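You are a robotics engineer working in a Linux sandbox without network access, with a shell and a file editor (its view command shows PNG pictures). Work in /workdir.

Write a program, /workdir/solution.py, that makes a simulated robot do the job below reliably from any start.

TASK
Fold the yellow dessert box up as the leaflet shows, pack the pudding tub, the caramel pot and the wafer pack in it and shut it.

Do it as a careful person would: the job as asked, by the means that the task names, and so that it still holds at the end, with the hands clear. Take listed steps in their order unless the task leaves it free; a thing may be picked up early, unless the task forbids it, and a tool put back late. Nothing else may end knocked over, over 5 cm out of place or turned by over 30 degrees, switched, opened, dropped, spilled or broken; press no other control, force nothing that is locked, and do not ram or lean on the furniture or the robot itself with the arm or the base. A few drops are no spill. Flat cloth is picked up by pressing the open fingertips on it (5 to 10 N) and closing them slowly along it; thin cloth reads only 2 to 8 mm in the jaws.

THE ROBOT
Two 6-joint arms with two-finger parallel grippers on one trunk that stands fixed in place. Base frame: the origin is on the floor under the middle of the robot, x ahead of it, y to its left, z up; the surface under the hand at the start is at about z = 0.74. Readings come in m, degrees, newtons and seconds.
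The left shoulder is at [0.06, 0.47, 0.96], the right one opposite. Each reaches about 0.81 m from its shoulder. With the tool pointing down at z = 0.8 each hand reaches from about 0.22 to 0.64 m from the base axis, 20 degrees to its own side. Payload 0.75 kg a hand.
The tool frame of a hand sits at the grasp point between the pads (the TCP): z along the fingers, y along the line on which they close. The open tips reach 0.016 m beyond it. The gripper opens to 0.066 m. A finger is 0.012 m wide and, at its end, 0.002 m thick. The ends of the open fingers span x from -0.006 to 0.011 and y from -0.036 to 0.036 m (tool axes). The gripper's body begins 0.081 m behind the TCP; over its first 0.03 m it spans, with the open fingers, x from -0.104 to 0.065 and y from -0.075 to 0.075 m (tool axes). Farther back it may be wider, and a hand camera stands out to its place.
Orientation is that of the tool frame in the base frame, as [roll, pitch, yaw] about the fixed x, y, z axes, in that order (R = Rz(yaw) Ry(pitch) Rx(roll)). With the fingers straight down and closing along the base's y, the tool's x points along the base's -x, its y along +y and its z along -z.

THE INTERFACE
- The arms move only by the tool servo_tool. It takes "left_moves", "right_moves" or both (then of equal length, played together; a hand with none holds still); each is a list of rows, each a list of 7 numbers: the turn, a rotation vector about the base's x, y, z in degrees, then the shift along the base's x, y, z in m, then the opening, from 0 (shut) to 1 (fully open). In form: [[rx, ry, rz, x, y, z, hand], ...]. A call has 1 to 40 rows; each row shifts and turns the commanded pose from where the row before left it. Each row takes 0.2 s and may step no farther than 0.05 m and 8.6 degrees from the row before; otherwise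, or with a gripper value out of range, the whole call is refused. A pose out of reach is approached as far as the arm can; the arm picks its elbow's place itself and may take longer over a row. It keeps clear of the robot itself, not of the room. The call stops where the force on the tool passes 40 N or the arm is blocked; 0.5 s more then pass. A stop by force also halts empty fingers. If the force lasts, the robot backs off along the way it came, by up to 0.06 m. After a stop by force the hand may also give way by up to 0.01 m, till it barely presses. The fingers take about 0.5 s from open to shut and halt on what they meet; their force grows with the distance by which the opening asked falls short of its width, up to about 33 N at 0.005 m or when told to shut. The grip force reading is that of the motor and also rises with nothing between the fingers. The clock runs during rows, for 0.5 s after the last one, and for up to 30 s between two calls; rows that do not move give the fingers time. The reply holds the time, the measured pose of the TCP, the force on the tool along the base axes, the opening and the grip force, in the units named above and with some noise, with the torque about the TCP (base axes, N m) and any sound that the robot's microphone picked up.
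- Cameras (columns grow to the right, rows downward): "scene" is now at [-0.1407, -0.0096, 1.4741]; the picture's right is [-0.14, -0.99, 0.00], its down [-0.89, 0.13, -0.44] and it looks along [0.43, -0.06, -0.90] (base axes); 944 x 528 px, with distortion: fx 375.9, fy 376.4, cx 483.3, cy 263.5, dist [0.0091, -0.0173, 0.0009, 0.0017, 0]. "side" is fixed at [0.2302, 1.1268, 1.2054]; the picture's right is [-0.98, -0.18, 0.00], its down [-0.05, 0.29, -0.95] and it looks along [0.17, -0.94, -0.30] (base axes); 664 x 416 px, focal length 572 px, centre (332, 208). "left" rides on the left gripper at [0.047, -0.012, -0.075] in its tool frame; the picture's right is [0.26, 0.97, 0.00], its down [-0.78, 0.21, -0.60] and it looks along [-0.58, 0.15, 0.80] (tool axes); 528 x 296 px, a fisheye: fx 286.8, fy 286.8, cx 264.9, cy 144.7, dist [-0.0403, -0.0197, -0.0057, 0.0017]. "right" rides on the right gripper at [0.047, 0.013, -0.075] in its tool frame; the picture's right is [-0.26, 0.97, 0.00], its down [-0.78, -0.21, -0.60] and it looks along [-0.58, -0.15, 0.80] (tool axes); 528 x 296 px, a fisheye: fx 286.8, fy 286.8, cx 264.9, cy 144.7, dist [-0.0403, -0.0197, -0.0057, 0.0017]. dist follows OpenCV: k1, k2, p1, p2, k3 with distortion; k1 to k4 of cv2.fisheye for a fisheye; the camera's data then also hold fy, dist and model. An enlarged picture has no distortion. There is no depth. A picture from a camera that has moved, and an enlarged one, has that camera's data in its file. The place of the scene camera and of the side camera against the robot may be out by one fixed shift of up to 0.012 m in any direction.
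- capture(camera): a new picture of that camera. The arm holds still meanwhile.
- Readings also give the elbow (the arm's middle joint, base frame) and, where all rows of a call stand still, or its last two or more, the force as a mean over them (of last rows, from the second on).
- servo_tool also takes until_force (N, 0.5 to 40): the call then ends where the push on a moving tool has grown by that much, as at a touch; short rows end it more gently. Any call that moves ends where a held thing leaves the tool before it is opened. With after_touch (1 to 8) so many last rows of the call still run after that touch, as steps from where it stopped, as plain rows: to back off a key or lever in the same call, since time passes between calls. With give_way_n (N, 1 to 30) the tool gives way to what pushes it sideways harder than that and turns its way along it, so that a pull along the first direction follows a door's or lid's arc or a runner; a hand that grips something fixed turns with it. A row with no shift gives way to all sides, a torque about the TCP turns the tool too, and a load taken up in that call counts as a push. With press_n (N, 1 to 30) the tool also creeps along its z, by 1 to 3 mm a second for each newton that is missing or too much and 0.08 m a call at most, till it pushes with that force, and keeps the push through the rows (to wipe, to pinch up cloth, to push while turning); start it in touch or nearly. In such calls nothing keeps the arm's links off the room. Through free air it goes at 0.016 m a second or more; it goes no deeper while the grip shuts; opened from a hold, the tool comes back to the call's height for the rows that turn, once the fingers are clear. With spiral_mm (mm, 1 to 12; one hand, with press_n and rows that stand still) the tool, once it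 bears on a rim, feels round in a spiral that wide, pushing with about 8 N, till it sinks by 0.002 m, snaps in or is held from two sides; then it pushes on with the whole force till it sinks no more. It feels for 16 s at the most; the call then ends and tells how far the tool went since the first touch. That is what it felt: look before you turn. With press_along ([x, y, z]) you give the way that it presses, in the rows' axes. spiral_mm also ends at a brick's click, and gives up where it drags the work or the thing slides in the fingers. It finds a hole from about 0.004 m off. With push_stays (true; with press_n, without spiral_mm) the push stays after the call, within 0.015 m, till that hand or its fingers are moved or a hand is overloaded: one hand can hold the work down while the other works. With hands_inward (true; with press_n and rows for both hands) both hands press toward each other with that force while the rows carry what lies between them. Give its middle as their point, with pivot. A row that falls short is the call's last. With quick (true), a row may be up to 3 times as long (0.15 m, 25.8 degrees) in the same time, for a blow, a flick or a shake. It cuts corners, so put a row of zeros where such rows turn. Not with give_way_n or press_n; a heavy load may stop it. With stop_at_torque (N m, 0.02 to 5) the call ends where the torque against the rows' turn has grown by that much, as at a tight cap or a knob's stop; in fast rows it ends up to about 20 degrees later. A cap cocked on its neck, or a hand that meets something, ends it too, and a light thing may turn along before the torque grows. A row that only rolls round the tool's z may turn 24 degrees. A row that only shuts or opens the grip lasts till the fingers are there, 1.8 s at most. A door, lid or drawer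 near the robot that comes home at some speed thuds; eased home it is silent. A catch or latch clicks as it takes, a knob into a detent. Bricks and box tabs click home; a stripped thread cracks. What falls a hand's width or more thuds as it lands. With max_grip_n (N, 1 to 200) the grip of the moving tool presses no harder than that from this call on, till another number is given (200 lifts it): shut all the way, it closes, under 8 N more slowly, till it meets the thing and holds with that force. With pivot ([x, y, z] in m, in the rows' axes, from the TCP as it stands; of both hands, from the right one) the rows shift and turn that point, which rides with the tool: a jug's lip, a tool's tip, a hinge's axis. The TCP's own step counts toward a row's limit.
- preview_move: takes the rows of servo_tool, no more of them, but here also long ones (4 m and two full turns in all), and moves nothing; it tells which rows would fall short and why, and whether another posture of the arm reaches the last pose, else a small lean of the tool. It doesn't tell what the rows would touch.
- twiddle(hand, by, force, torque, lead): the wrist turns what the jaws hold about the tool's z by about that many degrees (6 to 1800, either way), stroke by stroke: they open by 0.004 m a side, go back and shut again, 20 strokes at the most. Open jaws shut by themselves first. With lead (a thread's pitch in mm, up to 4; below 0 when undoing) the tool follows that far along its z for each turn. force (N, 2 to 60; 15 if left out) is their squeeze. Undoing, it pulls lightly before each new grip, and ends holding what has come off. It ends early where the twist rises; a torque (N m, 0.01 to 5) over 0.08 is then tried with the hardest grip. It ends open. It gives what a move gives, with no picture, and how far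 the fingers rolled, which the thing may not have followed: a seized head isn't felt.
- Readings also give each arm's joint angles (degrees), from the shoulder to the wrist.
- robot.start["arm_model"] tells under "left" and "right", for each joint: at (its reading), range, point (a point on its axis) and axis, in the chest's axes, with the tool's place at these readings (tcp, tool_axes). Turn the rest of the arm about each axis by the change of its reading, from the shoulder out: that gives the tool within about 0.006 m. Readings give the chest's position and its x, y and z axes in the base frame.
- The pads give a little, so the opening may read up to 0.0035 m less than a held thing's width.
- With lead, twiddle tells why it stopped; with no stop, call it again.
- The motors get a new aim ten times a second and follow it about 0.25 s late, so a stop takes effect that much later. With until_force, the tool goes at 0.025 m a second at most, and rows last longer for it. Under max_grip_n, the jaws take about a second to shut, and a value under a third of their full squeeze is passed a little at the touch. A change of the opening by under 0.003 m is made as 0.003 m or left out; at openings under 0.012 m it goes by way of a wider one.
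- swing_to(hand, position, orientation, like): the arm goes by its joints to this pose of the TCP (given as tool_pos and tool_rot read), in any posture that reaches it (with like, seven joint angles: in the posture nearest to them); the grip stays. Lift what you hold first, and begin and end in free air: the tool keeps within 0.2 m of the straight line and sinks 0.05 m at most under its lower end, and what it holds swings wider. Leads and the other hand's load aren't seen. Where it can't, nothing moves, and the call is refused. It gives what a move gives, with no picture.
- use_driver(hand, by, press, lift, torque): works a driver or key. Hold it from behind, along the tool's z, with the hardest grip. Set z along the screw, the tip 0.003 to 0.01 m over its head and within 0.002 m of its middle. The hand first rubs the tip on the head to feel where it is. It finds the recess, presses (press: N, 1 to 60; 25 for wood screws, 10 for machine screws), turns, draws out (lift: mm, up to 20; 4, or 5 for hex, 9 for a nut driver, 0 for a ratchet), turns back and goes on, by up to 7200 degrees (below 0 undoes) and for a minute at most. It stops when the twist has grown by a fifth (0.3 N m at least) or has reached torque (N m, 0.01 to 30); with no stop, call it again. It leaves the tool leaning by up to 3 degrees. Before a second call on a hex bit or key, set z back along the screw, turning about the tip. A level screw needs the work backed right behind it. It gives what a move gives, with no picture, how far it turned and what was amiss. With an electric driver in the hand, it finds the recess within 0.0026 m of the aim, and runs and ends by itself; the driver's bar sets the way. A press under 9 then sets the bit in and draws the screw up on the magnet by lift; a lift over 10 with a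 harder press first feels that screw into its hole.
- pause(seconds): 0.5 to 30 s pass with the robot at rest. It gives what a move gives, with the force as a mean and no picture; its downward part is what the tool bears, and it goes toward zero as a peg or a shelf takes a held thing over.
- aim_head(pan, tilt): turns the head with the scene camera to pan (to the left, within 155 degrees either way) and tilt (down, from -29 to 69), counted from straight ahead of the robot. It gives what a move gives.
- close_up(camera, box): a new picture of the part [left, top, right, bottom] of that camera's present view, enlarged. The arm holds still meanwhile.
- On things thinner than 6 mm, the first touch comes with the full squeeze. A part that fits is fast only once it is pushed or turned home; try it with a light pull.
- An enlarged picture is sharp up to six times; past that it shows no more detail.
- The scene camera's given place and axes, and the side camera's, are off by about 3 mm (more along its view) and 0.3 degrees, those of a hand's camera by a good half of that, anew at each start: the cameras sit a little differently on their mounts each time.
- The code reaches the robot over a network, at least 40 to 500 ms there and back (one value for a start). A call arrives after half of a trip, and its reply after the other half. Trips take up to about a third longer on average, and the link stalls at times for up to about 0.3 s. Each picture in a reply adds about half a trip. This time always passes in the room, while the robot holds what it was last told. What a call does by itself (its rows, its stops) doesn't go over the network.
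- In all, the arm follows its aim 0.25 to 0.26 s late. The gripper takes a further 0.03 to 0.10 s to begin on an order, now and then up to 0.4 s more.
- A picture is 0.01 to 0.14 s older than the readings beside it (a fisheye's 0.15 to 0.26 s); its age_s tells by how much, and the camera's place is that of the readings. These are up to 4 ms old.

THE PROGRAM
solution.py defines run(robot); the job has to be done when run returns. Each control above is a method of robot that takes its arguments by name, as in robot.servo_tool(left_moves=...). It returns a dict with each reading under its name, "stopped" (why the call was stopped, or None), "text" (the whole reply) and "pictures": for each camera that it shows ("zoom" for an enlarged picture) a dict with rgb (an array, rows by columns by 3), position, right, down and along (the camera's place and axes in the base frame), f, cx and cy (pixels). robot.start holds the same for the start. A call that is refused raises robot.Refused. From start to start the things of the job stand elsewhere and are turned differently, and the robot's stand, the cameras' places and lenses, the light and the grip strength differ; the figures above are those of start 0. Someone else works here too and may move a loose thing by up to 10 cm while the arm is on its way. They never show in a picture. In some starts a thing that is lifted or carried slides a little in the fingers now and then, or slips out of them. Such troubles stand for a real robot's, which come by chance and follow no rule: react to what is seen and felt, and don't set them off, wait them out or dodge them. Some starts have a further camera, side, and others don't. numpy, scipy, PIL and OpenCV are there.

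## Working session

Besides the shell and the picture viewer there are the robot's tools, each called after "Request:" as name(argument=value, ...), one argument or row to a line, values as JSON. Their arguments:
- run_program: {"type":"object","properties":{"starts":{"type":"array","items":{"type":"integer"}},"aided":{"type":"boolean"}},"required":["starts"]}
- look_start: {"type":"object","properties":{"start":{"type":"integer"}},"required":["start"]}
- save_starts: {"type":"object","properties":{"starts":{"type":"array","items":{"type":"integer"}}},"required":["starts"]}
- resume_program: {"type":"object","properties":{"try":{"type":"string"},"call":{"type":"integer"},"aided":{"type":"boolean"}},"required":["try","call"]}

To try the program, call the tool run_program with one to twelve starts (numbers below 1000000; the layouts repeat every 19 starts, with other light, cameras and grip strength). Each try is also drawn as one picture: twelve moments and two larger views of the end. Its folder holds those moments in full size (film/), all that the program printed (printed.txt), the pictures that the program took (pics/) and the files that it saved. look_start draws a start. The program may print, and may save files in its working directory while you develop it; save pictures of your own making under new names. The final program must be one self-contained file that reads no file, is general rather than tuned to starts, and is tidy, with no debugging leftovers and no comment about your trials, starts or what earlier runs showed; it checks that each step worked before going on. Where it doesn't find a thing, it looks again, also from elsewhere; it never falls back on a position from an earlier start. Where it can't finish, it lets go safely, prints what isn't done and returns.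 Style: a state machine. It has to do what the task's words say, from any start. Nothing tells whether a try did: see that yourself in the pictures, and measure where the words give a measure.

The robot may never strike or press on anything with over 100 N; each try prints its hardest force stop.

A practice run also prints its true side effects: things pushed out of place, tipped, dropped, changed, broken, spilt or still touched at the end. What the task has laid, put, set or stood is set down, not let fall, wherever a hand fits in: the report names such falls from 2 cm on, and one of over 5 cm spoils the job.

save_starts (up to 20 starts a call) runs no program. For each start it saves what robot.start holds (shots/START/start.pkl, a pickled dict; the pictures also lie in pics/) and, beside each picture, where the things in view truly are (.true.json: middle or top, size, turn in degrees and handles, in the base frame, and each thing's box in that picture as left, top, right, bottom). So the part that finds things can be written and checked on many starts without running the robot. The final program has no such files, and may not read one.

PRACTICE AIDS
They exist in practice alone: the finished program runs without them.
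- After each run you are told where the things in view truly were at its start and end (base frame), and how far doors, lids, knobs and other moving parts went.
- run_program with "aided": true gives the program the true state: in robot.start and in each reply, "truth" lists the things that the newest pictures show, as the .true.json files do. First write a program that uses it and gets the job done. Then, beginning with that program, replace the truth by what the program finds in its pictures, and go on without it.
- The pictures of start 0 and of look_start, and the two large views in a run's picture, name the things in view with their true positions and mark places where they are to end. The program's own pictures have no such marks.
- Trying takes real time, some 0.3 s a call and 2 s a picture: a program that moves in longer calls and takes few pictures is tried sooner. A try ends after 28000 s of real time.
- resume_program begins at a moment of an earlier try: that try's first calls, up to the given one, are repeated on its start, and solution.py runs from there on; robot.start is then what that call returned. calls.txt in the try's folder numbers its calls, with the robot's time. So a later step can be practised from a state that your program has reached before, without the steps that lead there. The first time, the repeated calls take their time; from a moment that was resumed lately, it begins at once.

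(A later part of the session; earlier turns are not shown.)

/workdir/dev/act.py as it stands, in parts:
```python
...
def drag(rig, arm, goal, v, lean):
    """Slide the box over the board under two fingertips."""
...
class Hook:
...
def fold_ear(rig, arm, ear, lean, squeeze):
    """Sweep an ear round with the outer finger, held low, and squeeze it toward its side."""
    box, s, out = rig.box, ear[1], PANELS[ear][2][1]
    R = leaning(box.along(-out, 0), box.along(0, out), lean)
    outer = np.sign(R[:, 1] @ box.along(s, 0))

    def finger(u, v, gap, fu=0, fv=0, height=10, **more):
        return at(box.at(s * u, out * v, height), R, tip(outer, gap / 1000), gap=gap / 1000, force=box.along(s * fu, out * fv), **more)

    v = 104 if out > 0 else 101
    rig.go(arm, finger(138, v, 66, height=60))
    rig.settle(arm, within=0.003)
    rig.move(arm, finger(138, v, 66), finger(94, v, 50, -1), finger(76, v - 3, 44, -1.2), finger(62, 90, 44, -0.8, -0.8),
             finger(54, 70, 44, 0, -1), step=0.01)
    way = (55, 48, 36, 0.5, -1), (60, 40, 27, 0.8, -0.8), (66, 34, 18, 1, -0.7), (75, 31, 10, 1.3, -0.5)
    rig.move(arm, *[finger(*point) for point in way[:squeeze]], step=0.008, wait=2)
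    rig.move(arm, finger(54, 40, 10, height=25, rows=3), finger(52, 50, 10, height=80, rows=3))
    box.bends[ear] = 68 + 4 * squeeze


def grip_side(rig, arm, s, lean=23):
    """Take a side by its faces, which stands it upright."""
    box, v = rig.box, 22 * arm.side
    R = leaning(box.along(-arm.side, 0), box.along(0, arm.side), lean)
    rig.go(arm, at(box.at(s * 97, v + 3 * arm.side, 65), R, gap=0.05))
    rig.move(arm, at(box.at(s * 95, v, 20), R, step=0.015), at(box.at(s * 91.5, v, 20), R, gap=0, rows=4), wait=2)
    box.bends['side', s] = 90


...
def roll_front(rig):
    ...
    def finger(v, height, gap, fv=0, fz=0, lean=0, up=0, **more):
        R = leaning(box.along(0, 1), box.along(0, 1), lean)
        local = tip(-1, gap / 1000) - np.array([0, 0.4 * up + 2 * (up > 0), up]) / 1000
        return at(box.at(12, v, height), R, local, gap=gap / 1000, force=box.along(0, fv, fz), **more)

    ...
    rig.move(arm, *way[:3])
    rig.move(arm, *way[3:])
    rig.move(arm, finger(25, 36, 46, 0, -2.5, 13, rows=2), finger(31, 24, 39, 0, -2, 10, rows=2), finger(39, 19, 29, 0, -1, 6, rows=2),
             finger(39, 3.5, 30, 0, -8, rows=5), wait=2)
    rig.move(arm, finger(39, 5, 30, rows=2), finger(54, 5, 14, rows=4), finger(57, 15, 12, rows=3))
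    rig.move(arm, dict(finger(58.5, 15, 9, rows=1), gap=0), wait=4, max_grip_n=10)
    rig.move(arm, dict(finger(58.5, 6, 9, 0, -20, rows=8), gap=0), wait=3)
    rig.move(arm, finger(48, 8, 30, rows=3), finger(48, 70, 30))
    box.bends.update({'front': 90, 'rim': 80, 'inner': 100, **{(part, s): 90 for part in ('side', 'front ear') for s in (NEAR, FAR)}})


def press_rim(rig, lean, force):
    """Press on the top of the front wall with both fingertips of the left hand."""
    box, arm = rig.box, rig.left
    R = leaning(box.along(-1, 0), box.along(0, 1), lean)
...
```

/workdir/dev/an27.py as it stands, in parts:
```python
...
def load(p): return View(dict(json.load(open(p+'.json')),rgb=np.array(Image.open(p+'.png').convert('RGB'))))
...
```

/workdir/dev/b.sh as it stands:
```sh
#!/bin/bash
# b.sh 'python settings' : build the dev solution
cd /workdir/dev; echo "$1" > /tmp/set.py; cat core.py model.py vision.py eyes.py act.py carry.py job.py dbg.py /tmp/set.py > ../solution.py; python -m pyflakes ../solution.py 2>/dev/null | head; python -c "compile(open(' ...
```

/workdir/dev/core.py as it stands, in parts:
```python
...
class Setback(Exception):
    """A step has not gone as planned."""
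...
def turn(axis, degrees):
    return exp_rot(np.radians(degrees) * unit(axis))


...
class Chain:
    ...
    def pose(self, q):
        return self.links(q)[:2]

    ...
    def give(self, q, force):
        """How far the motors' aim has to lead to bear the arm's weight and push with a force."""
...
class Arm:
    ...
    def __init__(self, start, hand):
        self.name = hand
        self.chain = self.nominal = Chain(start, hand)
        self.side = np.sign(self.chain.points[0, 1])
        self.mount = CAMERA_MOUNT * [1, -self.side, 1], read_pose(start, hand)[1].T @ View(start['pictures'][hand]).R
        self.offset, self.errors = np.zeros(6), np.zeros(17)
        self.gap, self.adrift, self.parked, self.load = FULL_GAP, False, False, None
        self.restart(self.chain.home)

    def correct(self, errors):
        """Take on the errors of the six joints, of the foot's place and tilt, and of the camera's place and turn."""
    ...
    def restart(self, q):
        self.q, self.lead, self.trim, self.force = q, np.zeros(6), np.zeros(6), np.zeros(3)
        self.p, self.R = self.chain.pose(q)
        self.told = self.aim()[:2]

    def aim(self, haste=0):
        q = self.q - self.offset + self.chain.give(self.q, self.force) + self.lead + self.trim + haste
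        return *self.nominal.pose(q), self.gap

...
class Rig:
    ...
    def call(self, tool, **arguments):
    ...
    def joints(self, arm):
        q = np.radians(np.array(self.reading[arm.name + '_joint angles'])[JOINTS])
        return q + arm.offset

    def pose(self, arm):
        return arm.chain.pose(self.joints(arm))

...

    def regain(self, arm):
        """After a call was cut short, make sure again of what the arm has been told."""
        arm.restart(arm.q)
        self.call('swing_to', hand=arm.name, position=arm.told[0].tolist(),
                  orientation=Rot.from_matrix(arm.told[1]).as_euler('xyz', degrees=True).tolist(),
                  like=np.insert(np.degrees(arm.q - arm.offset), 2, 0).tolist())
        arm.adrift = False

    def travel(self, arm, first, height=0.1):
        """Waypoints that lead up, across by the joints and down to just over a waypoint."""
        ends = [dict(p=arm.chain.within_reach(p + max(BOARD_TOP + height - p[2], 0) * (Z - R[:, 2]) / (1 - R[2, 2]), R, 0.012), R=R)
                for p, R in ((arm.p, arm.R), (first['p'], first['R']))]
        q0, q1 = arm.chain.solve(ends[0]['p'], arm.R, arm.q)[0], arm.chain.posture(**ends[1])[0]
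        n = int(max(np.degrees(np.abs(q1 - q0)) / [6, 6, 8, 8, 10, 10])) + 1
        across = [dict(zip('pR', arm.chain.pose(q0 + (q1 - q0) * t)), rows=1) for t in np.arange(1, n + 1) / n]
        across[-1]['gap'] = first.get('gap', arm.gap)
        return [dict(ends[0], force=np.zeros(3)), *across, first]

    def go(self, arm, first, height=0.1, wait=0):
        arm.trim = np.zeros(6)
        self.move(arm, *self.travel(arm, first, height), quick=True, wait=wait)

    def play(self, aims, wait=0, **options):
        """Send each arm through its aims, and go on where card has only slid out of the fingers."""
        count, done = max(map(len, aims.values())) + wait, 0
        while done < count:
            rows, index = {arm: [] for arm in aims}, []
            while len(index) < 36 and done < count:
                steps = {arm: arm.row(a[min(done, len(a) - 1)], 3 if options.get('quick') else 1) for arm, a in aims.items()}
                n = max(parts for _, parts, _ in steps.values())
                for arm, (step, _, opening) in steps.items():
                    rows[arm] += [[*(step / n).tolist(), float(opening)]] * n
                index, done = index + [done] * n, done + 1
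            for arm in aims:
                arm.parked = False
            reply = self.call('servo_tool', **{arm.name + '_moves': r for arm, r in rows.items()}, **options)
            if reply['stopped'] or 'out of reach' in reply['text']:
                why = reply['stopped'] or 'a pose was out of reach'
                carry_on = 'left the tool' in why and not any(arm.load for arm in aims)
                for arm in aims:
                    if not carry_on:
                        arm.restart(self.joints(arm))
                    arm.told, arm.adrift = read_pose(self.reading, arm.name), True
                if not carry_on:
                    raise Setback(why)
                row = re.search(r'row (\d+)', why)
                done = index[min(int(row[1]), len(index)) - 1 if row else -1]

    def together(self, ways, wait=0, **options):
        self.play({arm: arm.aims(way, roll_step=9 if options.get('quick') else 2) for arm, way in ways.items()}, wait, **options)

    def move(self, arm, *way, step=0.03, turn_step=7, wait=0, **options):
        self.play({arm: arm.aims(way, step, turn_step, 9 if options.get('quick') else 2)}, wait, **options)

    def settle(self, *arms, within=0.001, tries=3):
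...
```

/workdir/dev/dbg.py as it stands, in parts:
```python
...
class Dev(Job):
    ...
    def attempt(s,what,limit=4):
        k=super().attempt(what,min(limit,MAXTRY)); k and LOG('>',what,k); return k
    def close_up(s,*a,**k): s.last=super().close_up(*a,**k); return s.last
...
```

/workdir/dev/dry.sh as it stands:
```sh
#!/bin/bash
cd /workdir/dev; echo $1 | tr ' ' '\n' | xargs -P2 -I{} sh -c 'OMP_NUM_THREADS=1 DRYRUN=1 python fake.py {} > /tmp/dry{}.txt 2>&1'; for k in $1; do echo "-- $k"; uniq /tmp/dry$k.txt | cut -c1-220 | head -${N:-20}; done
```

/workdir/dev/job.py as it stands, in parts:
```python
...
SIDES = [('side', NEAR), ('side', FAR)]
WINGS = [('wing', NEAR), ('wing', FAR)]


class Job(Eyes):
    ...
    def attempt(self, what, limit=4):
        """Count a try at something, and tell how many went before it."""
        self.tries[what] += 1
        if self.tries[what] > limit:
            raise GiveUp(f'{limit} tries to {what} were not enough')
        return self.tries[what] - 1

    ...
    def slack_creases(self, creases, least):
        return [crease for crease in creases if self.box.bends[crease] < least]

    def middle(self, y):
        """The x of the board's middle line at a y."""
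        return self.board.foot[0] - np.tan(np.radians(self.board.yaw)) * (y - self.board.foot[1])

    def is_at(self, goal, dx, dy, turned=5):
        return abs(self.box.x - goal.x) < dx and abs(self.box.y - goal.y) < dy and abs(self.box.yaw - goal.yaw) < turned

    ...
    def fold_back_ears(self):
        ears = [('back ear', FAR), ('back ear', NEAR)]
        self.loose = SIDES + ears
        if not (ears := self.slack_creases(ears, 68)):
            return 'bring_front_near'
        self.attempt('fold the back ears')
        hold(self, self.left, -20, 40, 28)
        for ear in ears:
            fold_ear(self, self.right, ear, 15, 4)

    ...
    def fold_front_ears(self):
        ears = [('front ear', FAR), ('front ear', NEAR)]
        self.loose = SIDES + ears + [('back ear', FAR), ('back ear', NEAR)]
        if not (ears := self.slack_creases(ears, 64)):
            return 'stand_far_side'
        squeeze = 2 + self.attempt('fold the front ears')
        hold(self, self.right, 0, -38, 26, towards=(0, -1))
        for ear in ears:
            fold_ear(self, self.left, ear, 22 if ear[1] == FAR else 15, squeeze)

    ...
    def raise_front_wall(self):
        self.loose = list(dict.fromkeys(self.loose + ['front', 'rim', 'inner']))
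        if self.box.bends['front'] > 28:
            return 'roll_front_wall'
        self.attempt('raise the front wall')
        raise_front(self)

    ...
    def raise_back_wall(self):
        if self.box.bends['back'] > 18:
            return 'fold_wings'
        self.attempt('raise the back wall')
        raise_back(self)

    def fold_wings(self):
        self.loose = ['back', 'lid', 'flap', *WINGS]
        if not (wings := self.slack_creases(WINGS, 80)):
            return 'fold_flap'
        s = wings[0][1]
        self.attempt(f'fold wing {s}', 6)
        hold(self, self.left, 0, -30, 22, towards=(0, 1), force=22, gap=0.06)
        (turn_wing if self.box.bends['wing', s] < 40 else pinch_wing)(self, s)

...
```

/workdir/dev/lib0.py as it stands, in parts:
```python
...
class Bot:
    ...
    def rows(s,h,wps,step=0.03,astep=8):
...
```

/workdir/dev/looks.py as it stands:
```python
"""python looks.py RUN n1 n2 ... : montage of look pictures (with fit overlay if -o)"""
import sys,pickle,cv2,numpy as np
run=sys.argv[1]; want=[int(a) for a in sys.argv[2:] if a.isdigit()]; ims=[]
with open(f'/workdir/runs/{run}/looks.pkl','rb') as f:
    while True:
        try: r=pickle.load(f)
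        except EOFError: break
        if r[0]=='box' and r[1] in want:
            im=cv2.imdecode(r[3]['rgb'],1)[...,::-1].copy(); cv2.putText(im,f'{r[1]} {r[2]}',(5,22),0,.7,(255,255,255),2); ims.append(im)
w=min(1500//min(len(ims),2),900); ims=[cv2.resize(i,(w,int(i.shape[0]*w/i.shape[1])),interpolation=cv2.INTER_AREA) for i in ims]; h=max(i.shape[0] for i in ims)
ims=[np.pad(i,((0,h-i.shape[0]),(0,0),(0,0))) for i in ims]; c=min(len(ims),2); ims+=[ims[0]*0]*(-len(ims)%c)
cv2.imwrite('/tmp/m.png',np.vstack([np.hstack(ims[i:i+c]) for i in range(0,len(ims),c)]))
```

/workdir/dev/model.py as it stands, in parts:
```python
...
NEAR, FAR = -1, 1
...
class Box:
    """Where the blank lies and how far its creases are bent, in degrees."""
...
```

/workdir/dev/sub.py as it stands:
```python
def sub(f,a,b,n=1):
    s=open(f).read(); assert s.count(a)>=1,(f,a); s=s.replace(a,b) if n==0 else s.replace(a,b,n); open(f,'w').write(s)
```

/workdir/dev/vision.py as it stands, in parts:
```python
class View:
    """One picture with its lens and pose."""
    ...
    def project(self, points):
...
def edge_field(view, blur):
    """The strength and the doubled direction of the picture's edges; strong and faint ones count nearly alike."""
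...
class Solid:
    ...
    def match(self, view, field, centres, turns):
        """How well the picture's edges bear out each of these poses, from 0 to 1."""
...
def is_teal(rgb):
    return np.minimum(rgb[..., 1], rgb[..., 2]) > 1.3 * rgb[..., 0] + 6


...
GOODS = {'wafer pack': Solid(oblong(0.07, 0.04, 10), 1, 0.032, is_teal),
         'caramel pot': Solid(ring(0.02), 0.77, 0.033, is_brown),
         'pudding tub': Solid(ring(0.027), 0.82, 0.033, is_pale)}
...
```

Request:
resume_program(
  try="053_start0",
  call=209,
  aided=true,
)

```text
start 0: the program ran to its end; ended at 586 s after 84 calls; force stops 0; side effects: none; picture: runs/058_start0/film.png
truly, at the start (base frame, m): yellow dessert box middle [0.397, -0.026, 0.757], turned 180.0 degrees; pudding tub middle [0.434, 0.217, 0.772], turned -55.0 degrees; yellow dessert box inside top [0.397, -0.028, 0.759], turned 180.0 degrees; caramel pot middle [0.306, 0.31, 0.772], turned 4.0 degrees; wafer pack middle [0.524, 0.146, 0.772], turned -74.0 degrees; yellow dessert box back wall middle [0.396, -0.117, 0.757], turned to -0.0 degrees (shut 90.0, open 0.0); yellow dessert box right back ear middle [0.28, -0.115, 0.757], turned to 0.0 degrees (shut 90.0, open 0.0); yellow dessert box inner wall middle [0.398, 0.119, 0.757], turned to 0.0 degrees (shut 90.0, open 0.0); yellow dessert box right side middle [0.281, -0.025, 0.757], turned to 0.0 degrees (shut 90.0, open 0.0); yellow dessert box wall top middle [0.398, 0.092, 0.757], turned to -0.0 degrees (shut 90.0, open 0.0); white prep board middle [0.397, -0.028, 0.748], turned -90.0 degrees; yellow dessert box right lid wing middle [0.29, -0.204, 0.757], turned to 0.0 degrees (shut 90.0, open 0.0); yellow dessert box lid middle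 [0.395, -0.202, 0.757], turned to 0.0 degrees (shut 90.0, open 0.0); yellow dessert box right front ear middle [0.282, 0.067, 0.757], turned to -0.0 degrees (shut 90.0, open 0.0); yellow dessert box front wall middle [0.397, 0.065, 0.757], turned to -0.0 degrees (shut 90.0, open 0.0); yellow dessert box left back ear middle [0.511, -0.117, 0.757], turned to 0.0 degrees (shut 90.0, open 0.0)
truly, at the end (base frame, m): yellow dessert box middle [0.383, -0.055, 0.757], turned 177.0 degrees; pudding tub middle [0.434, 0.217, 0.772], turned -55.0 degrees; yellow dessert box inside top [0.383, -0.057, 0.759], turned 177.0 degrees; caramel pot middle [0.306, 0.31, 0.772], turned 4.0 degrees; wafer pack middle [0.52, 0.28, 0.772], turned -75.0 degrees; yellow dessert box lid flap middle [0.371, -0.291, 0.836], turned to 1.3 degrees (shut 90.0, open 0.0); yellow dessert box lid middle [0.375, -0.222, 0.794], turned to 25.8 degrees (shut 90.0, open 0.0); yellow dessert box right lid wing middle [0.27, -0.219, 0.796], turned to 1.4 degrees (shut 90.0, open 0.0); yellow dessert box left lid wing middle [0.479, -0.23, 0.795], turned to 1.1 degrees (shut 90.0, open 0.0); yellow dessert box back wall middle [0.379, -0.146, 0.76], turned to 5.2 degrees (shut 90.0, open 0.0); yellow dessert box right back ear middle [0.315, -0.12, 0.782], turned to 80.2 degrees (shut 90.0, open 0.0); yellow dessert box left back ear middle [0.445, -0.126, 0.782], turned to 82.0 degrees (shut 90.0, open 0.0); yellow dessert box right side middle [0.292, -0.05, 0.782], turned to 88.8 degrees (shut 90.0, open 0.0); yellow dessert box left side middle [0.475, -0.06, 0.782], turned to 88.8 degrees (shut 90.0, open 0.0)
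truly, parts that move: yellow dessert box back wall turns from 90 (shut) to 0 (open) degrees: -0 at the start, -0.7 to 5.4 on the way, 5.2 at the end; yellow dessert box right back ear turns from 90 (shut) to 0 (open) degrees: 0 at the start, 0 to 80.2 on the way, 80.2 at the end; yellow dessert box inner wall turns from 90 (shut) to 0 (open) degrees: 0 at the start, 0 to 107.2 on the way, 98.6 at the end; yellow dessert box right side turns from 90 (shut) to 0 (open) degrees: 0 at the start, 0 to 91.8 on the way, 88.8 at the end; yellow dessert box wall top turns from 90 (shut) to 0 (open) degrees: -0 at the start, -0 to 94.3 on the way, 80.4 at the end; yellow dessert box right lid wing turns from 90 (shut) to 0 (open) degrees: 0 at the start, 0 to 1.4 on the way, 1.4 at the end; yellow dessert box lid turns from 90 (shut) to 0 (open) degrees: 0 at the start, 0 to 26.1 on the way, 25.8 at the end; yellow dessert box right front ear turns from 90 (shut) to 0 (open) degrees: -0 at the start, -0 to 111.5 on the way, 89.6 at the end
Not done: raise back wall and all that follows (2 tries to raise the back wall were not enough).
raise_back_wall 293 {'raise the back wall': 3}
```

```bash
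cd /workdir/dev; cat > lg.sh <<'E'
#!/bin/bash
# lg.sh [n] : logs of the last n runs
cd /workdir/runs; for d in $(ls -d [0-9]* | tail -${1:-1}); do echo "== $d"; grep -v "${SKIP:-zzzz}" $d/log.txt | sed 's/ r@\[-91 -22  20\] e\[[^]]*\] F\[[^]]*\] g[0-9.]*//; s/  */ /g; s/(the readings are.*//' | cut -c1-200; done
E
chmod +x lg.sh; ./lg.sh
```

```text
== 058_start0
[209] raise_front_wall 0.380 -0.064 -0.2 Sn=76 Sf=76 FEf=83 FEn=88 BEf=81 BEn=79 F=40 T=8/1 I=1
 .214 box 0.379 -0.061 1 F44 T1 I1 Sn90 FEn87 BEn80 BEf82
 .216 box 0.380 -0.061 1 F44 T1 I1 Sn89 FEn87 BEn80 BEf82
 .219 l@[ 12 102 82] e[ 5 3 -2] F[-7 12 1] g60.1 box 0.380 -0.061 1 F86 T4 I4 Sn89 FEn89 BEn80 Sf74 FEf88
 .221 l@[12 65 70] e[ 6 7 -3] F[-8 16 4] g65.3 box 0.381 -0.062 0 F91 T37 I12 Sn89 FEn112 BEn80 Sf74 FEf102
 .223 l@[12 47 43] e[6 5 0] F[-8 13 6] g50.5 box 0.381 -0.062 0 F91 T82 I11 Sn89 FEn108 BEn80 Sf89 FEf112 BEf82
 .225 l@[12 54 3] e[2 3 0] F[-6 11 12] g29.7 box 0.380 -0.061 1 F89 T94 I64 Sn90 FEn90 BEn80 Sf90 FEf90 BEf82
 ! 226 stopped in row 10 (left hand): the held thing left the tool; the commanded pose is now the measured one
 .228 l@[12 63 15] e[ 3 -1 5] F[ 12 -16 -7] g12.2 box 0.381 -0.061 0 F90 T70 I106 Sn92 FEn90 BEn80 Sf88 FEf90 BEf82
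 .230 l@[12 63 15] e[3 0 6] F[ 13 -19 -7] g10.9 box 0.382 -0.062 0 F90 T70 I107 Sn92 FEn90 BEn80 Sf88 FEf90 BEf82
 .232 l@[12 63 6] e[2 1 2] F[ 4 -5 14] g8.9 box 0.380 -0.061 1 F90 T77 I103 Sn90 FEn90 BEn80 Sf89 FEf90 BEf82
 .234 l@[12 63 70] e[ 7 -5 15] F[-2 5 -4] g30.4 box 0.380 -0.061 2 F90 T78 I102 Sn90 FEn90 BEn80 Sf89 FEf90 BEf82
 .236 l@[ 12 63 115] e[ 7 -4 16] F[-4 6 -4] g30.4 r@[-92 -40 61] e[ 7 9 15] F[ 4 5 -4] g29.7 box 0.384 -0.057 0 F90 T78 I102 Sn89 FEn90 BEn80 Sf89 FEf90
[238] roll_front_wall 0.383 -0.059 -0.2 Sn=88 Sf=89 FEf=90 FEn=90 BEf=82 BEn=79 F=89 T=74 I=114
 ~ 244 click, click
[246] seat_tabs 0.383 -0.058 -0.2 BEf=81 BEn=78 B=0 L=0
 .250 l@[-15 63 22] e[ 0 -1 1] F[-7 13 4] g8.3 box 0.385 -0.057 0 B-0 BEn80 BEf82
 .252 l@[-15 67 22] e[-1 -2 1] F[ 6 -12 -3] g8.3 box 0.383 -0.057 0 B-1 BEn80 BEf82
 .258 l@[-15 67 22] e[-1 -1 1] F[ 2 -5 -3] g8.3 r@[ 15 -231 42] e[-1 -4 0] F[-6 -2 3] g65.7 box 0.383 -0.055 0 L0
 .260 l@[-15 63 22] e[3 4 2] F[ 2 2 16] g8.3 r@[ 15 -231 42] e[ 0 -4 0] F[-6 -1 2] g65.7 box 0.386 -0.051 1 L5
 .262 l@[-15 63 22] e[2 3 1] F[ 2 2 15] g8.3 r@[ 15 -20 217] e[11 6 1] F[-8 -6 -1] g65.7 box 0.387 -0.052 1 B3 BEn80 BEf82
 .264 l@[-15 63 22] e[2 3 1] F[ 2 4 16] g8.3 r@[ 15 -138 177] e[10 3 2] F[ 8 5 -2] g65.7 box 0.387 -0.052 1 B3 BEn80 BEf82
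 .266 l@[-15 63 22] e[2 3 1] F[ 1 3 16] g8.3 r@[ 15 -168 222] e[9 5 1] F[ 2 0 -5] g65.7 box 0.387 -0.052 1 B3 BEn80 BEf82
 .268 l@[-30 63 64] e[-1 0 1] F[ 6 -11 -5] g29.7 r@[ 15 -194 259] e[11 8 3] F[ 4 0 -3] g65.7 box 0.386 -0.056 0 B3 BEn80 BEf82
[269] raise_back_wall 0.386 -0.057 -3.1 d[2. 2.] BEf=83 BEn=76/80 B=18/3 L=7/21
> raise the back wall 1
 .273 l@[-15 63 22] e[1 0 0] F[-6 11 2] g8.3 box 0.384 -0.056 -2 B3 BEn80 BEf82
 .275 l@[-15 67 22] e[-1 -2 0] F[ 4 -8 -4] g8.3 box 0.382 -0.055 -3 B3 BEn80 BEf82
 .281 l@[-15 67 22] e[-1 -1 1] F[ 3 -7 -4] g8.3 r@[ 15 -215 122] e[-1 -1 1] F[-7 -2 2] g65.7 box 0.382 -0.054 -3 L21
 .283 l@[-15 63 22] e[1 2 0] F[ 6 -4 14] g8.3 r@[ 15 -215 122] e[-1 -1 1] F[-6 -3 0] g65.7 box 0.384 -0.053 -2 L26
 .285 l@[-15 63 22] e[1 2 0] F[ 5 -3 14] g8.3 r@[ 15 -19 232] e[10 2 3] F[-6 -7 -1] g65.7 box 0.384 -0.053 -2 B5 BEn80 BEf82
 .287 l@[-15 63 22] e[1 2 1] F[ 5 -4 14] g8.3 r@[ 15 -112 211] e[7 1 5] F[7 4 0] g65.7 box 0.384 -0.053 -2 B5 BEn80 BEf82
 .289 l@[-15 63 22] e[1 2 1] F[ 3 -2 15] g8.3 r@[ 15 -142 256] e[ 9 -2 2] F[ 2 2 -3] g65.7 box 0.384 -0.053 -2 B5 BEn80 BEf82
 .291 l@[-30 63 64] e[-2 2 -2] F[ 7 -14 -3] g30.0 r@[ 15 -168 293] e[8 1 1] F[ 1 -1 -3] g65.7 box 0.383 -0.055 -3 B5 BEn80 BEf82
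[292] raise_back_wall 0.383 -0.057 -4.2 BEf=82 BEn=77 B=9/5 L=22/26
END raise_back_wall 293 217
```

```bash
cd /workdir/dev; python - <<'E'
from sub import sub
s=open('core.py').read()
a=s.index("    def regain(self, arm):"); b=s.index("    def travel(self")
s=s[:a]+'''    def regain(self, arm):
        """A call that is cut short leaves an arm's aim unknown: tell the arm anew to stay where it is."""
        q = self.joints(arm) - arm.offset + arm.chain.give(self.joints(arm), 0 * Z)
        arm.told = p, R = arm.nominal.pose(q)
        with contextlib.suppress(Setback):
            self.call('swing_to', hand=arm.name, position=p.tolist(), like=np.insert(np.degrees(q), 2, 0).tolist(),
                      orientation=Rot.from_matrix(R).as_euler('xyz', degrees=True).tolist())
            arm.adrift = False

'''+s[b:]
a=s.index("            for arm in aims:\n                arm.parked = False"); b=s.index("    def together(")
s=s[:a]+'''            reply = self.call('servo_tool', **{arm.name + '_moves': r for arm, r in rows.items()}, **options)
            if reply['stopped'] or 'out of reach' in reply['text']:
                why = reply['stopped'] or 'a pose was out of reach'
                aims = {arm: aims.get(arm, [arm.aim()]) for arm in (self.left, self.right)}
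                for arm in aims:
                    arm.adrift = True
                    self.regain(arm)
                if 'left the tool' not in why or any(arm.load for arm in aims):
                    for arm in aims:
                        arm.restart(self.joints(arm))
                    raise Setback(why.split('(the readings')[0])
                row = re.search(r'row (\\d+)', why)
                done = index[min(int(row[1]), len(index)) - 1 if row else -1]

'''+s[b:]
s=s.replace('''        count, done = max(map(len, aims.values())) + wait, 0
''','''        count, done = max(map(len, aims.values())) + wait, 0
        for arm in aims:
            arm.parked = False
''')
s=s.replace('''        self.restart(self.chain.home)
''','''        self.restart(self.chain.home)
        self.told = self.aim()[:2]
''').replace('''        self.p, self.R = self.chain.pose(q)
        self.told = self.aim()[:2]
''','''        self.p, self.R = self.chain.pose(q)
''')
open('core.py','w').write(s)
s=open('act.py').read()
a=s.index("    v = 104 if out > 0 else 101"); b=s.index("def grip_side")
s=s[:a]+'''    v = 104 if out > 0 else 101
    way = [(138, v, 66), (94, v, 50, -1), (76, v - 3, 44, -1.2)] if box.bends[ear] < 55 else [(62, 104, 44)]
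    rig.go(arm, finger(*way[0], height=60))
    rig.settle(arm, within=0.003)
    rig.move(arm, *[finger(*point) for point in way], finger(62, 90, 44, -0.8, -0.8), finger(54, 70, 44, 0, -1), step=0.01)
    way = (55, 48, 36, 0.5, -1), (60, 40, 27, 0.8, -0.8), (66, 34, 18, 1, -0.7), (73, 31, 10, 1.5, -0.5)
    rig.move(arm, *[finger(*point) for point in way[:squeeze]], step=0.008, wait=2)
    rig.move(arm, finger(54, 40, 10, height=25, rows=3), finger(52, 50, 10, height=80, rows=3))
    box.bends[ear] = 68 + 5 * squeeze


'''+s[b:]
open('act.py','w').write(s)
sub('job.py',"fold_ear(self, self.right, ear, 15, 4)","fold_ear(self, self.right, ear, 15, 3)")
sub('job.py',"""        ears = [('back ear', FAR), ('back ear', NEAR)]
        self.loose = SIDES + ears
        if not (ears := self.slack_creases(ears, 68)):""","""        self.loose = SIDES + BACK_EARS
        if not (ears := self.slack_creases(BACK_EARS, 64)):""")
sub('job.py',"""        ears = [('front ear', FAR), ('front ear', NEAR)]
        self.loose = SIDES + ears + [('back ear', FAR), ('back ear', NEAR)]
        if not (ears := self.slack_creases(ears, 64)):""","""        self.loose = SIDES + FRONT_EARS + BACK_EARS
        if not (ears := self.slack_creases(FRONT_EARS, 64)):""")
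sub('job.py',"""        self.loose = list(dict.fromkeys(self.loose + ['front', 'rim', 'inner']))""","""        self.loose = SIDES + FRONT_EARS + BACK_EARS + ['front', 'rim', 'inner']""")
sub('job.py',"""WINGS = [('wing', NEAR), ('wing', FAR)]
""","""FRONT_EARS = [('front ear', FAR), ('front ear', NEAR)]
BACK_EARS = [('back ear', FAR), ('back ear', NEAR)]
WINGS = [('wing', NEAR), ('wing', FAR)]
""")
sub('job.py',"""**{(part, s): 90 for part in ('side', 'front ear') for s in (NEAR, FAR)}})
        self.loose = [('back ear', FAR), ('back ear', NEAR), 'back', 'lid']
        if self.heard.count('click') > 1 or self.tries['seat the tabs'] > 1:
            return 'raise_back_wall'
        press_rim(self, 20, 15 + 6 * self.attempt('seat the tabs'))
""","""**dict.fromkeys(SIDES + FRONT_EARS, 90)})
        self.loose = BACK_EARS + ['back', 'lid']
        if self.heard.count('click') > 1 or self.tries['seat the tabs'] > 1:
            return 'square_back_ears'
        press_rim(self, 20, 15 + 6 * self.attempt('seat the tabs'))

    def square_back_ears(self):
        \"\"\"An ear that stands out over the back wall would jam it.\"\"\"
        ears = self.slack_creases(BACK_EARS, 87)
        if not ears or self.tries['square the back ears'] > self.tries['raise the back wall']:
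            return 'raise_back_wall'
        self.attempt('square the back ears', 5)
        press_rim(self, 35, 15)
        for ear in ears:
            fold_ear(self, self.right, ear, 15, 4)
""")
sub('job.py',"""        self.attempt('raise the back wall')
""","""        if self.slack_creases(BACK_EARS, 87) and self.tries['square the back ears'] <= self.tries['raise the back wall']:
            return 'square_back_ears'
        self.attempt('raise the back wall')
""")
E
./b.sh "WATCH=('roll_front_wall','raise_back_wall'); MAXTRY=2; RESUME=[('053_start0',209),('058_start0',246),('053_start6',190)]"; ./dry.sh "0 6"
```

```text
-- 0
HIT roll_front_wall l:reach=7@14,63,131
HIT fold_wings r:deck=3@-97,-175,88 r:Fl=0@-68,-161,100
HIT fold_wings r:Fl=0@68,-161,100
HIT bring_tray_near l:T=3@6,17,16 l:F=1@7,26,16
HIT shut_lid r:Fl=0@2,-63,64 r:L=1@2,-81,77 l:Fl=1@0,62,70
The box is folded, packed and shut.
done 438 {'seat the tabs': 2, 'fold wing -1': 2, 'fold wing 1': 2}
-- 6
HIT fold_wings r:Fl=0@-68,-161,100
HIT fold_wings r:reach=6@81,-120,266 r:Fl=0@68,-161,100
HIT fold_flap r:reach=6@0,-157,126
HIT bring_tray_near l:T=3@-9,18,16
HIT shut_lid r:Fl=0@2,-63,64 r:L=1@2,-80,81 l:Fl=1@0,62,70
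The box is folded, packed and shut.
done 466 {'seat the tabs': 2, 'fold wing -1': 2, 'fold wing 1': 2}
```

```bash
cd /workdir/dev; python - <<'E'
from sub import sub
sub('job.py',"""        if self.box.bends['back'] > 18:
            return 'fold_wings'
""","""        if self.box.bends['back'] > 18:
            return 'bring_lid_near'
""")
sub('job.py',"""    def fold_wings(self):""","""    def bring_lid_near(self):
        goal = Box(max(0.405, self.middle(-0.05) - 0.08), -0.05, 0, self.box.bends)
        if self.is_at(goal, 0.012, 0.015):
            return 'fold_wings'
        self.attempt('slide the tray to the right', 6)
        drag(self, self.left, goal, -30, 22)

    def fold_wings(self):""")
sub('dbg.py',"min(limit,MAXTRY))","min(limit,MAXTRY+2*what.startswith(('slide','fold wing','clear'))))")
E
./b.sh "WATCH=('roll_front_wall','raise_back_wall'); MAXTRY=2; RESUME=[('053_start0',209),('058_start0',246),('053_start6',190)]"; ./dry.sh "0 6"
```

```text
-- 0
HIT roll_front_wall l:reach=7@14,63,131
HIT fold_wings r:Fl=0@-68,-161,100
HIT fold_wings r:Fl=0@68,-161,100
HIT bring_tray_near l:I=2@-15,23,16
HIT shut_lid r:Fl=0@2,-63,64 r:L=1@2,-81,77 l:Fl=1@0,62,70
The box is folded, packed and shut.
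done 445 {'seat the tabs': 2, 'fold wing -1': 2, 'fold wing 1': 2}
-- 6
HIT fold_wings r:Fl=0@-68,-161,100
HIT fold_wings r:Fl=0@68,-161,100
HIT bring_tray_near l:T=2@2,19,16 l:F=2@3,29,16
HIT shut_lid r:Fl=0@2,-63,64 r:L=1@2,-80,81 l:Fl=1@0,62,70
The box is folded, packed and shut.
done 473 {'seat the tabs': 2, 'fold wing -1': 2, 'fold wing 1': 2}
```

Request:
resume_program(
  try="053_start6",
  call=190,
  aided=true,
)

```text
start 6: the program ran to its end; ended at 918 s after 215 calls; force stops 1, the hardest at 45 N; side effects: none; picture: runs/059_start6/film.png
truly, at the start (base frame, m): yellow dessert box middle [0.497, -0.063, 0.757], turned -180.0 degrees; pudding tub middle [0.426, 0.154, 0.772], turned -130.0 degrees; yellow dessert box inside top [0.497, -0.064, 0.759], turned -180.0 degrees; caramel pot middle [0.588, 0.296, 0.772], turned 57.0 degrees; wafer pack middle [0.445, 0.28, 0.772], turned -143.0 degrees; yellow dessert box right side middle [0.381, -0.063, 0.757], turned to 0.0 degrees (shut 90.0, open 0.0); yellow dessert box right front ear middle [0.381, 0.029, 0.757], turned to -0.0 degrees (shut 90.0, open 0.0); yellow dessert box right back ear middle [0.382, -0.153, 0.757], turned to 0.0 degrees (shut 90.0, open 0.0); white prep board middle [0.497, -0.064, 0.748], turned -90.0 degrees; yellow dessert box front wall middle [0.496, 0.028, 0.757], turned to -0.0 degrees (shut 90.0, open 0.0); yellow dessert box wall top middle [0.496, 0.056, 0.757], turned to -0.0 degrees (shut 90.0, open 0.0); yellow dessert box back wall middle [0.497, -0.153, 0.757], turned to -0.0 degrees (shut 90.0, open 0.0); yellow dessert box inner wall middle [0.496, 0.083, 0.757], turned to 0.0 degrees (shut 90.0, open 0.0); yellow dessert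 box right lid wing middle [0.392, -0.242, 0.757], turned to 0.0 degrees (shut 90.0, open 0.0); yellow dessert box lid middle [0.497, -0.239, 0.757], turned to 0.0 degrees (shut 90.0, open 0.0); yellow dessert box left side middle [0.612, -0.062, 0.757], turned to 0.0 degrees (shut 90.0, open 0.0)
truly, at the end (base frame, m): yellow dessert box middle [0.427, 0.026, 0.757], turned 178.0 degrees; pudding tub middle [0.415, 0.141, 0.772], turned -129.0 degrees; yellow dessert box inside top [0.427, 0.025, 0.759], turned 178.0 degrees; caramel pot middle [0.588, 0.297, 0.772], turned 57.0 degrees; wafer pack middle [0.472, 0.017, 0.775], turned -91.0 degrees; yellow dessert box lid flap middle [0.419, -0.187, 0.853], turned to 56.2 degrees (shut 90.0, open 0.0); yellow dessert box right lid wing middle [0.333, -0.127, 0.814], turned to 88.0 degrees (shut 90.0, open 0.0); yellow dessert box lid middle [0.421, -0.138, 0.798], turned to 30.1 degrees (shut 90.0, open 0.0); yellow dessert box left lid wing middle [0.507, -0.133, 0.814], turned to 93.1 degrees (shut 90.0, open 0.0); yellow dessert box right front ear middle [0.367, 0.092, 0.782], turned to 89.6 degrees (shut 90.0, open 0.0); yellow dessert box wall top middle [0.429, 0.09, 0.805], turned to 91.0 degrees (shut 90.0, open 0.0); yellow dessert box front wall middle [0.429, 0.093, 0.782], turned to 89.4 degrees (shut 90.0, open 0.0); yellow dessert box inner wall middle [0.429, 0.086, 0.782], turned to 88.1 degrees (shut 90.0, open 0.0); yellow dessert box left front ear middle [0.492, 0.087, 0.782], turned to 89.6 degrees (shut 90.0, open 0.0); yellow dessert box back wall middle [0.423, -0.064, 0.76], turned to 5.5 degrees (shut 90.0, open 0.0)
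truly, parts that move: yellow dessert box right side turns from 90 (shut) to 0 (open) degrees: 0 at the start, -2 to 147.3 on the way, 89.3 at the end; yellow dessert box right front ear turns from 90 (shut) to 0 (open) degrees: -0 at the start, -28.5 to 139.3 on the way, 89.6 at the end; yellow dessert box right back ear turns from 90 (shut) to 0 (open) degrees: 0 at the start, -28.5 to 172 on the way, 94.8 at the end; yellow dessert box front wall turns from 90 (shut) to 0 (open) degrees: -0 at the start, -0 to 91 on the way, 89.4 at the end; yellow dessert box wall top turns from 90 (shut) to 0 (open) degrees: -0 at the start, -0 to 96.5 on the way, 91 at the end; yellow dessert box back wall turns from 90 (shut) to 0 (open) degrees: -0 at the start, -3.4 to 85.7 on the way, 5.5 at the end; yellow dessert box inner wall turns from 90 (shut) to 0 (open) degrees: 0 at the start, 0 to 108.8 on the way, 88.1 at the end; yellow dessert box right lid wing turns from 90 (shut) to 0 (open) degrees: 0 at the start, -0.3 to 159.8 on the way, 88 at the end
fold_flap: stopped in row 5 (right hand): the force on the tool passed its limit at 45 N 
pack: the pudding tub is no longer where it was
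Not done: pack and all that follows (2 tries to pack the wafer pack were not enough).
pack 405 {'fold wing -1': 2, 'fold wing 1': 2, 'fold the flap': 2, 'recover': 2, 'pack the wafer pack': 3}
```

```bash
cd /workdir/dev; ./lg.sh
```

```text
== 059_start6
[190] bring_front_near 0.430 -0.025 -1.5 d[2.3 0.1] Sn=62 Sf=68 BEf=84 BEn=84
[205] fold_front_ears 0.426 -0.027 -1.1 Sn=62 Sf=61 FEf=69 FEn=71 BEf=84 BEn=85
[213] stand_far_side 0.421 -0.028 -1.3 Sn=61 Sf=78 FEf=70 FEn=72 BEf=84 BEn=84
[227] raise_front_wall 0.420 -0.028 -1.7 d[2.2 0.4] Sn=78 Sf=72 FEf=68 FEn=75 BEf=84 BEn=73 F=41/44 T=1 I=6/1
 .232 r@[-92 -22 20] e[-1 -3 -2] F[-6 -5 3] g2.0 box 0.421 -0.026 -1 F42 T1 I1 Sn89 FEn86 BEn73 BEf84
 .234 r@[-92 -22 20] e[-1 -2 -2] F[-2 -1 16] g2.1 box 0.421 -0.026 -1 F42 T1 I1 Sn89 FEn85 BEn73 BEf84
 .237 l@[ 12 102 82] e[5 4 1] F[-8 10 0] g60.3 r@[-92 -22 20] e[-1 -3 -2] F[-1 -1 16] g2.1 box 0.421 -0.026 -1 F85 T4 I3 Sn90 FEn89 BEn73 Sf69 FEf88 BEf84
 .239 l@[12 65 70] e[8 8 0] F[-7 14 4] g65.2 r@[-92 -22 20] e[ 1 -3 -2] F[-1 -1 16] g2.2 box 0.423 -0.029 -2 F91 T30 I13 Sn90 FEn99 BEn73 Sf70 FEf101
 .241 l@[12 47 43] e[8 6 2] F[-8 11 4] g49.8 r@[-92 -22 20] e[ 0 -3 -2] F[-1 -2 16] g2.2 box 0.423 -0.029 -2 F91 T78 I12 Sn89 FEn90 BEn73 Sf87 FEf108 BEf84
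 .243 l@[12 54 3] e[ 2 3 -1] F[-11 14 10] g28.6 r@[-92 -22 20] e[ 0 -3 -3] F[-1 -1 16] g2.1 box 0.422 -0.026 0 F89 T96 I62 Sn90 FEn90 BEn73 Sf90 FEf90 BEf84
 ! 244 stopped in row 10 (left hand): the held thing left the tool; the commanded pose is now the measured one
 .248 l@[12 63 15] e[-1 3 -5] F[ 14 -14 -5] g10.5 r@[-92 -22 20] e[-1 -3 -3] F[-4 -3 13] g2.0 box 0.421 -0.025 0 F90 T70 I109 Sn92 FEn90 BEn73 Sf88 FEf90 BEf84
 .250 l@[12 63 15] e[-1 3 -5] F[ 13 -14 0] g8.8 r@[-92 -22 20] e[-1 -3 -3] F[-1 -2 12] g2.0 box 0.421 -0.025 0 F90 T71 I109 Sn92 FEn90 BEn73 Sf88 FEf90 BEf84
 .252 l@[12 63 6] e[ 0 4 -4] F[-1 2 22] g9.0 r@[-92 -22 20] e[-1 -3 -3] F[ 0 -1 13] g2.0 box 0.420 -0.024 1 F90 T76 I104 Sn89 FEn90 BEn73 Sf89 FEf90 BEf84
 .254 l@[12 63 70] e[ 3 2 -2] F[ 6 -5 -5] g30.5 r@[-92 -22 20] e[-1 -3 -3] F[-1 -2 14] g2.0 box 0.421 -0.024 0 F90 T76 I102 Sn89 FEn90 BEn73 Sf89 FEf90 BEf84
 .256 l@[ 12 63 115] e[ 3 -1 2] F[ 14 -15 -1] g30.5 r@[-92 -40 61] e[-1 0 0] F[ 6 8 -5] g30.0 box 0.421 -0.024 0 F90 T76 I102 Sn89 FEn90 BEn73 Sf89 FEf90 BEf84
[257] roll_front_wall 0.419 -0.025 -0.6 Sn=88 Sf=89 FEf=94 FEn=90 BEf=84 BEn=73 F=89 T=43/76 I=144
 ~ 263 click, click
[265] seat_tabs 0.418 -0.022 -0.1 BEf=83 BEn=71 B=0 L=0
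[280] square_back_ears 0.415 -0.010 -0.1 BEf=93 BEn=93 B=1 L=0
 .284 l@[-15 63 22] e[ 0 -2 2] F[-7 8 3] g8.5 box 0.418 -0.011 0 B-0 BEn95 BEf93
 .286 l@[-15 67 22] e[-1 -3 3] F[ 6 -9 -3] g8.5 box 0.417 -0.011 1 B-1 BEn95 BEf93
 .290 l@[-15 67 22] e[-2 -2 3] F[ 4 -6 -3] g8.5 r@[ 15 -231 44] e[-1 4 -1] F[-8 -3 3] g65.9 box 0.417 -0.009 0 L0 BEn95
 .292 l@[-15 63 22] e[3 5 1] F[-1 8 16] g8.7 r@[ 15 -231 44] e[ 0 4 -1] F[-6 -3 3] g65.9 box 0.421 -0.004 1 L6 BEn95
 .294 l@[-15 63 22] e[3 4 2] F[-1 5 15] g8.7 r@[ 15 -20 217] e[0 2 2] F[-10 -8 -2] g65.9 box 0.421 -0.005 1 B86 L11 BEn95
 .296 l@[-15 63 22] e[2 4 1] F[ 0 6 16] g8.7 r@[ 15 -138 178] e[2 2 0] F[11 5 -1] g65.9 box 0.421 -0.005 1 L4 BEn95
 .298 l@[-15 63 22] e[2 4 1] F[-1 6 16] g8.7 r@[ 15 -168 223] e[ 2 -1 -1] F[8 3 0] g65.9 box 0.421 -0.005 1 B34 BEn95 BEf93
 .300 l@[-30 63 64] e[-2 1 -1] F[ 6 -11 -4] g30.0 r@[ 15 -194 260] e[1 0 2] F[ 2 2 -4] g65.9 box 0.420 -0.007 1 B34 BEn95 BEf93
[301] raise_back_wall 0.418 -0.007 0.6 BEf=92 BEn=93 B=34 L=-1
[308] bring_lid_near 0.414 -0.046 1.1 BEf=92 BEn=93 B=33 L=-1
[318] fold_wings 0.414 -0.045 1.1 B=38 L=16 Fl=0 Wn=56 Wf=6/10
> fold wing -1 1
[329] fold_wings 0.411 -0.043 2.8 B=38/34 L=10/17 Fl=1/-3 Wn=88 Wf=7
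[339] fold_wings 0.413 -0.043 2.8 d[ 2.7 -3. ] B=38 L=18 Fl=-1 Wn=89 Wf=57
> fold wing 1 1
[349] fold_wings 0.411 -0.038 3.1 d[2.2 1.2] B=37 L=18 Fl=0 Wn=88 Wf=93
 ! 358 stopped in row 5 (right hand): the force on the tool passed its limit at 45 N 
[362] fold_flap 0.414 0.050 2.5 B=5 L=47/38 Fl=40/51 Wn=89 Wf=94
> fold the flap 1
[372] fold_flap 0.404 0.062 -3.0 B=8 L=25/29 Fl=56 Wn=87 Wf=94
[378] bring_tray_near 0.423 0.025 -1.9 d[2.5 1.4] B=8 L=25/30 Fl=60/56 Wn=87 Wf=93
 hand: waf(0.444,0.280) s0.92 d[2.2 1.6] moved[1. 1.]
[397] pack 0.426 0.026 -2.6 d[2.2 1.5] B=8 L=26/30 Fl=58 Wn=87 Wf=93
 waf(0.470,0.000) s0.51 d[ 1.2 -15.1] car(0.585,0.295) s0.88 d[ 0.4 -0.4] pud(0.369,0.202) s0.77 d[0.6 0.6]
> pack the wafer pack 1
 hand: None
> recover 1
[403] pack 0.425 0.026 -2.3 B=8 L=26/30 Fl=58 Wn=87 Wf=94
 waf(0.470,0.000) s0.50 d[ 1.2 -15.1] car(0.585,0.295) s0.87 d[ 0.4 -0.4] pud(0.413,0.140) s0.79 d[0.8 0.5]
END pack 405 770
```

```bash
cd /workdir/dev; grep -n "" ../runs/059_start6/calls.txt | sed -n '348,363p' | cut -d: -f2 | tr '\n' ';'; python looks.py 059_start6 349 362 372 397
```

```text
348 776.3 s servo_tool;349 780.6 s servo_tool;350 780.7 s close_up;351 784.0 s servo_tool;352 785.0 s servo_tool;353 787.4 s servo_tool;354 790.6 s servo_tool;355 794.1 s servo_tool;356 802.1 s servo_tool;357 803.7 s servo_tool;358 819.6 s servo_tool;359 820.4 s swing_to;360 821.2 s swing_to;361 823.1 s servo_tool;362 826.7 s servo_tool;363 826.8 s close_up;
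```

View /tmp/m.png

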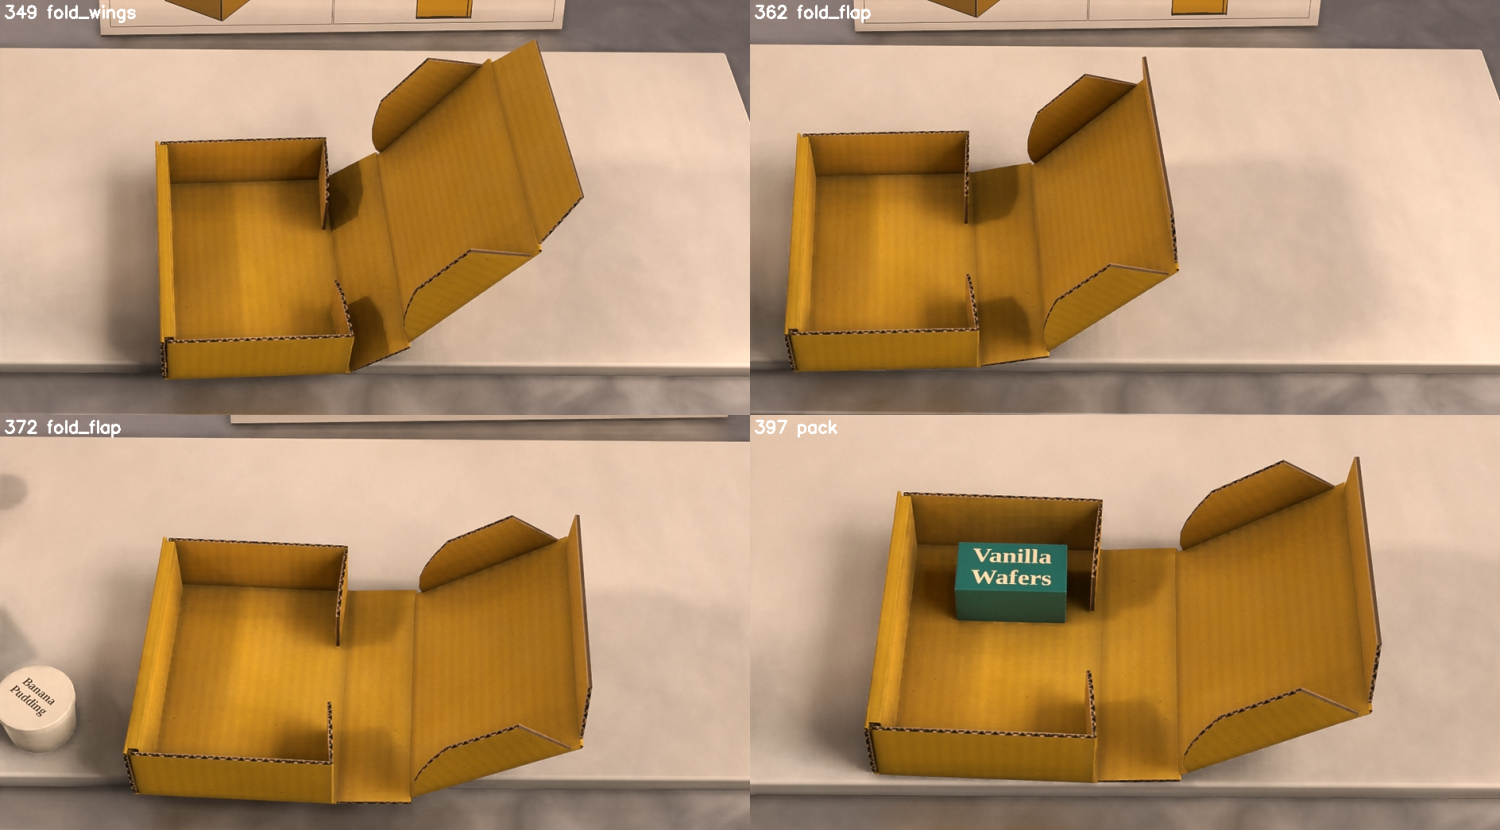

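```bash
cd /workdir/dev; cat > off.py <<'E'
"""offline helpers: records from looks.pkl"""
import pickle,glob,cv2,numpy as np,os,sys
src=''.join(open(f'/workdir/dev/{f}.py').read() for f in('core','model','vision','eyes','act','carry','job')); exec(src)
np.set_printoptions(precision=1,suppress=True,linewidth=200)
def unpack(d):
    v=View.__new__(View); v.__dict__.update(d); v.rgb=np.float32(cv2.imdecode(d['rgb'],1)); return v
def records(pat,kind):
    for f in sorted(glob.glob(f'/workdir/runs/{pat}/looks.pkl')):
        with open(f,'rb') as h:
            while True:
                try: r=pickle.load(h)
                except EOFError: break
                if r[0]==kind: yield f.split('/')[-2],r
E
cat > an30.py <<'E'
from off import *
ims=[]
for run,r in records('059*','goods'):
    _,n,state,pv,box,board,te,bias,seen=r; v=unpack(pv); t=seen['wafer pack']; c=np.array(t['centre']); c[:2]+=bias/1000
    s=GOODS['wafer pack']
    if n<399:
      for blur in(.7,1.5,3):
        F=edge_field(v,blur); print(n,blur,s.match(v,F,np.array([c,c+[0,-.015,0]]),np.array([turn(Z,t['yaw'])]*2)).round(2).tolist())
    px=v.project(c).astype(int); print(v.size,px,v.f[0]/np.linalg.norm(c-v.p))
    crop=lambda a:cv2.resize(np.uint8(np.clip(a[max(px[1]-70,0):px[1]+70,px[0]-90:px[0]+90],0,255)),(540,420))
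    ims=[crop(v.rgb[...,::-1]),crop(np.dstack([np.linalg.norm(edge_field(v,.7),axis=2)*255]*3)),crop(np.dstack([is_teal(v.rgb)*255]*3))]
cv2.imwrite('/tmp/m.png',np.hstack(ims))
E
python an30.py
```

```text
[944 523] [689 255] 1283.6082396803688
[944 523] [689 255] 1283.6082396803688
```

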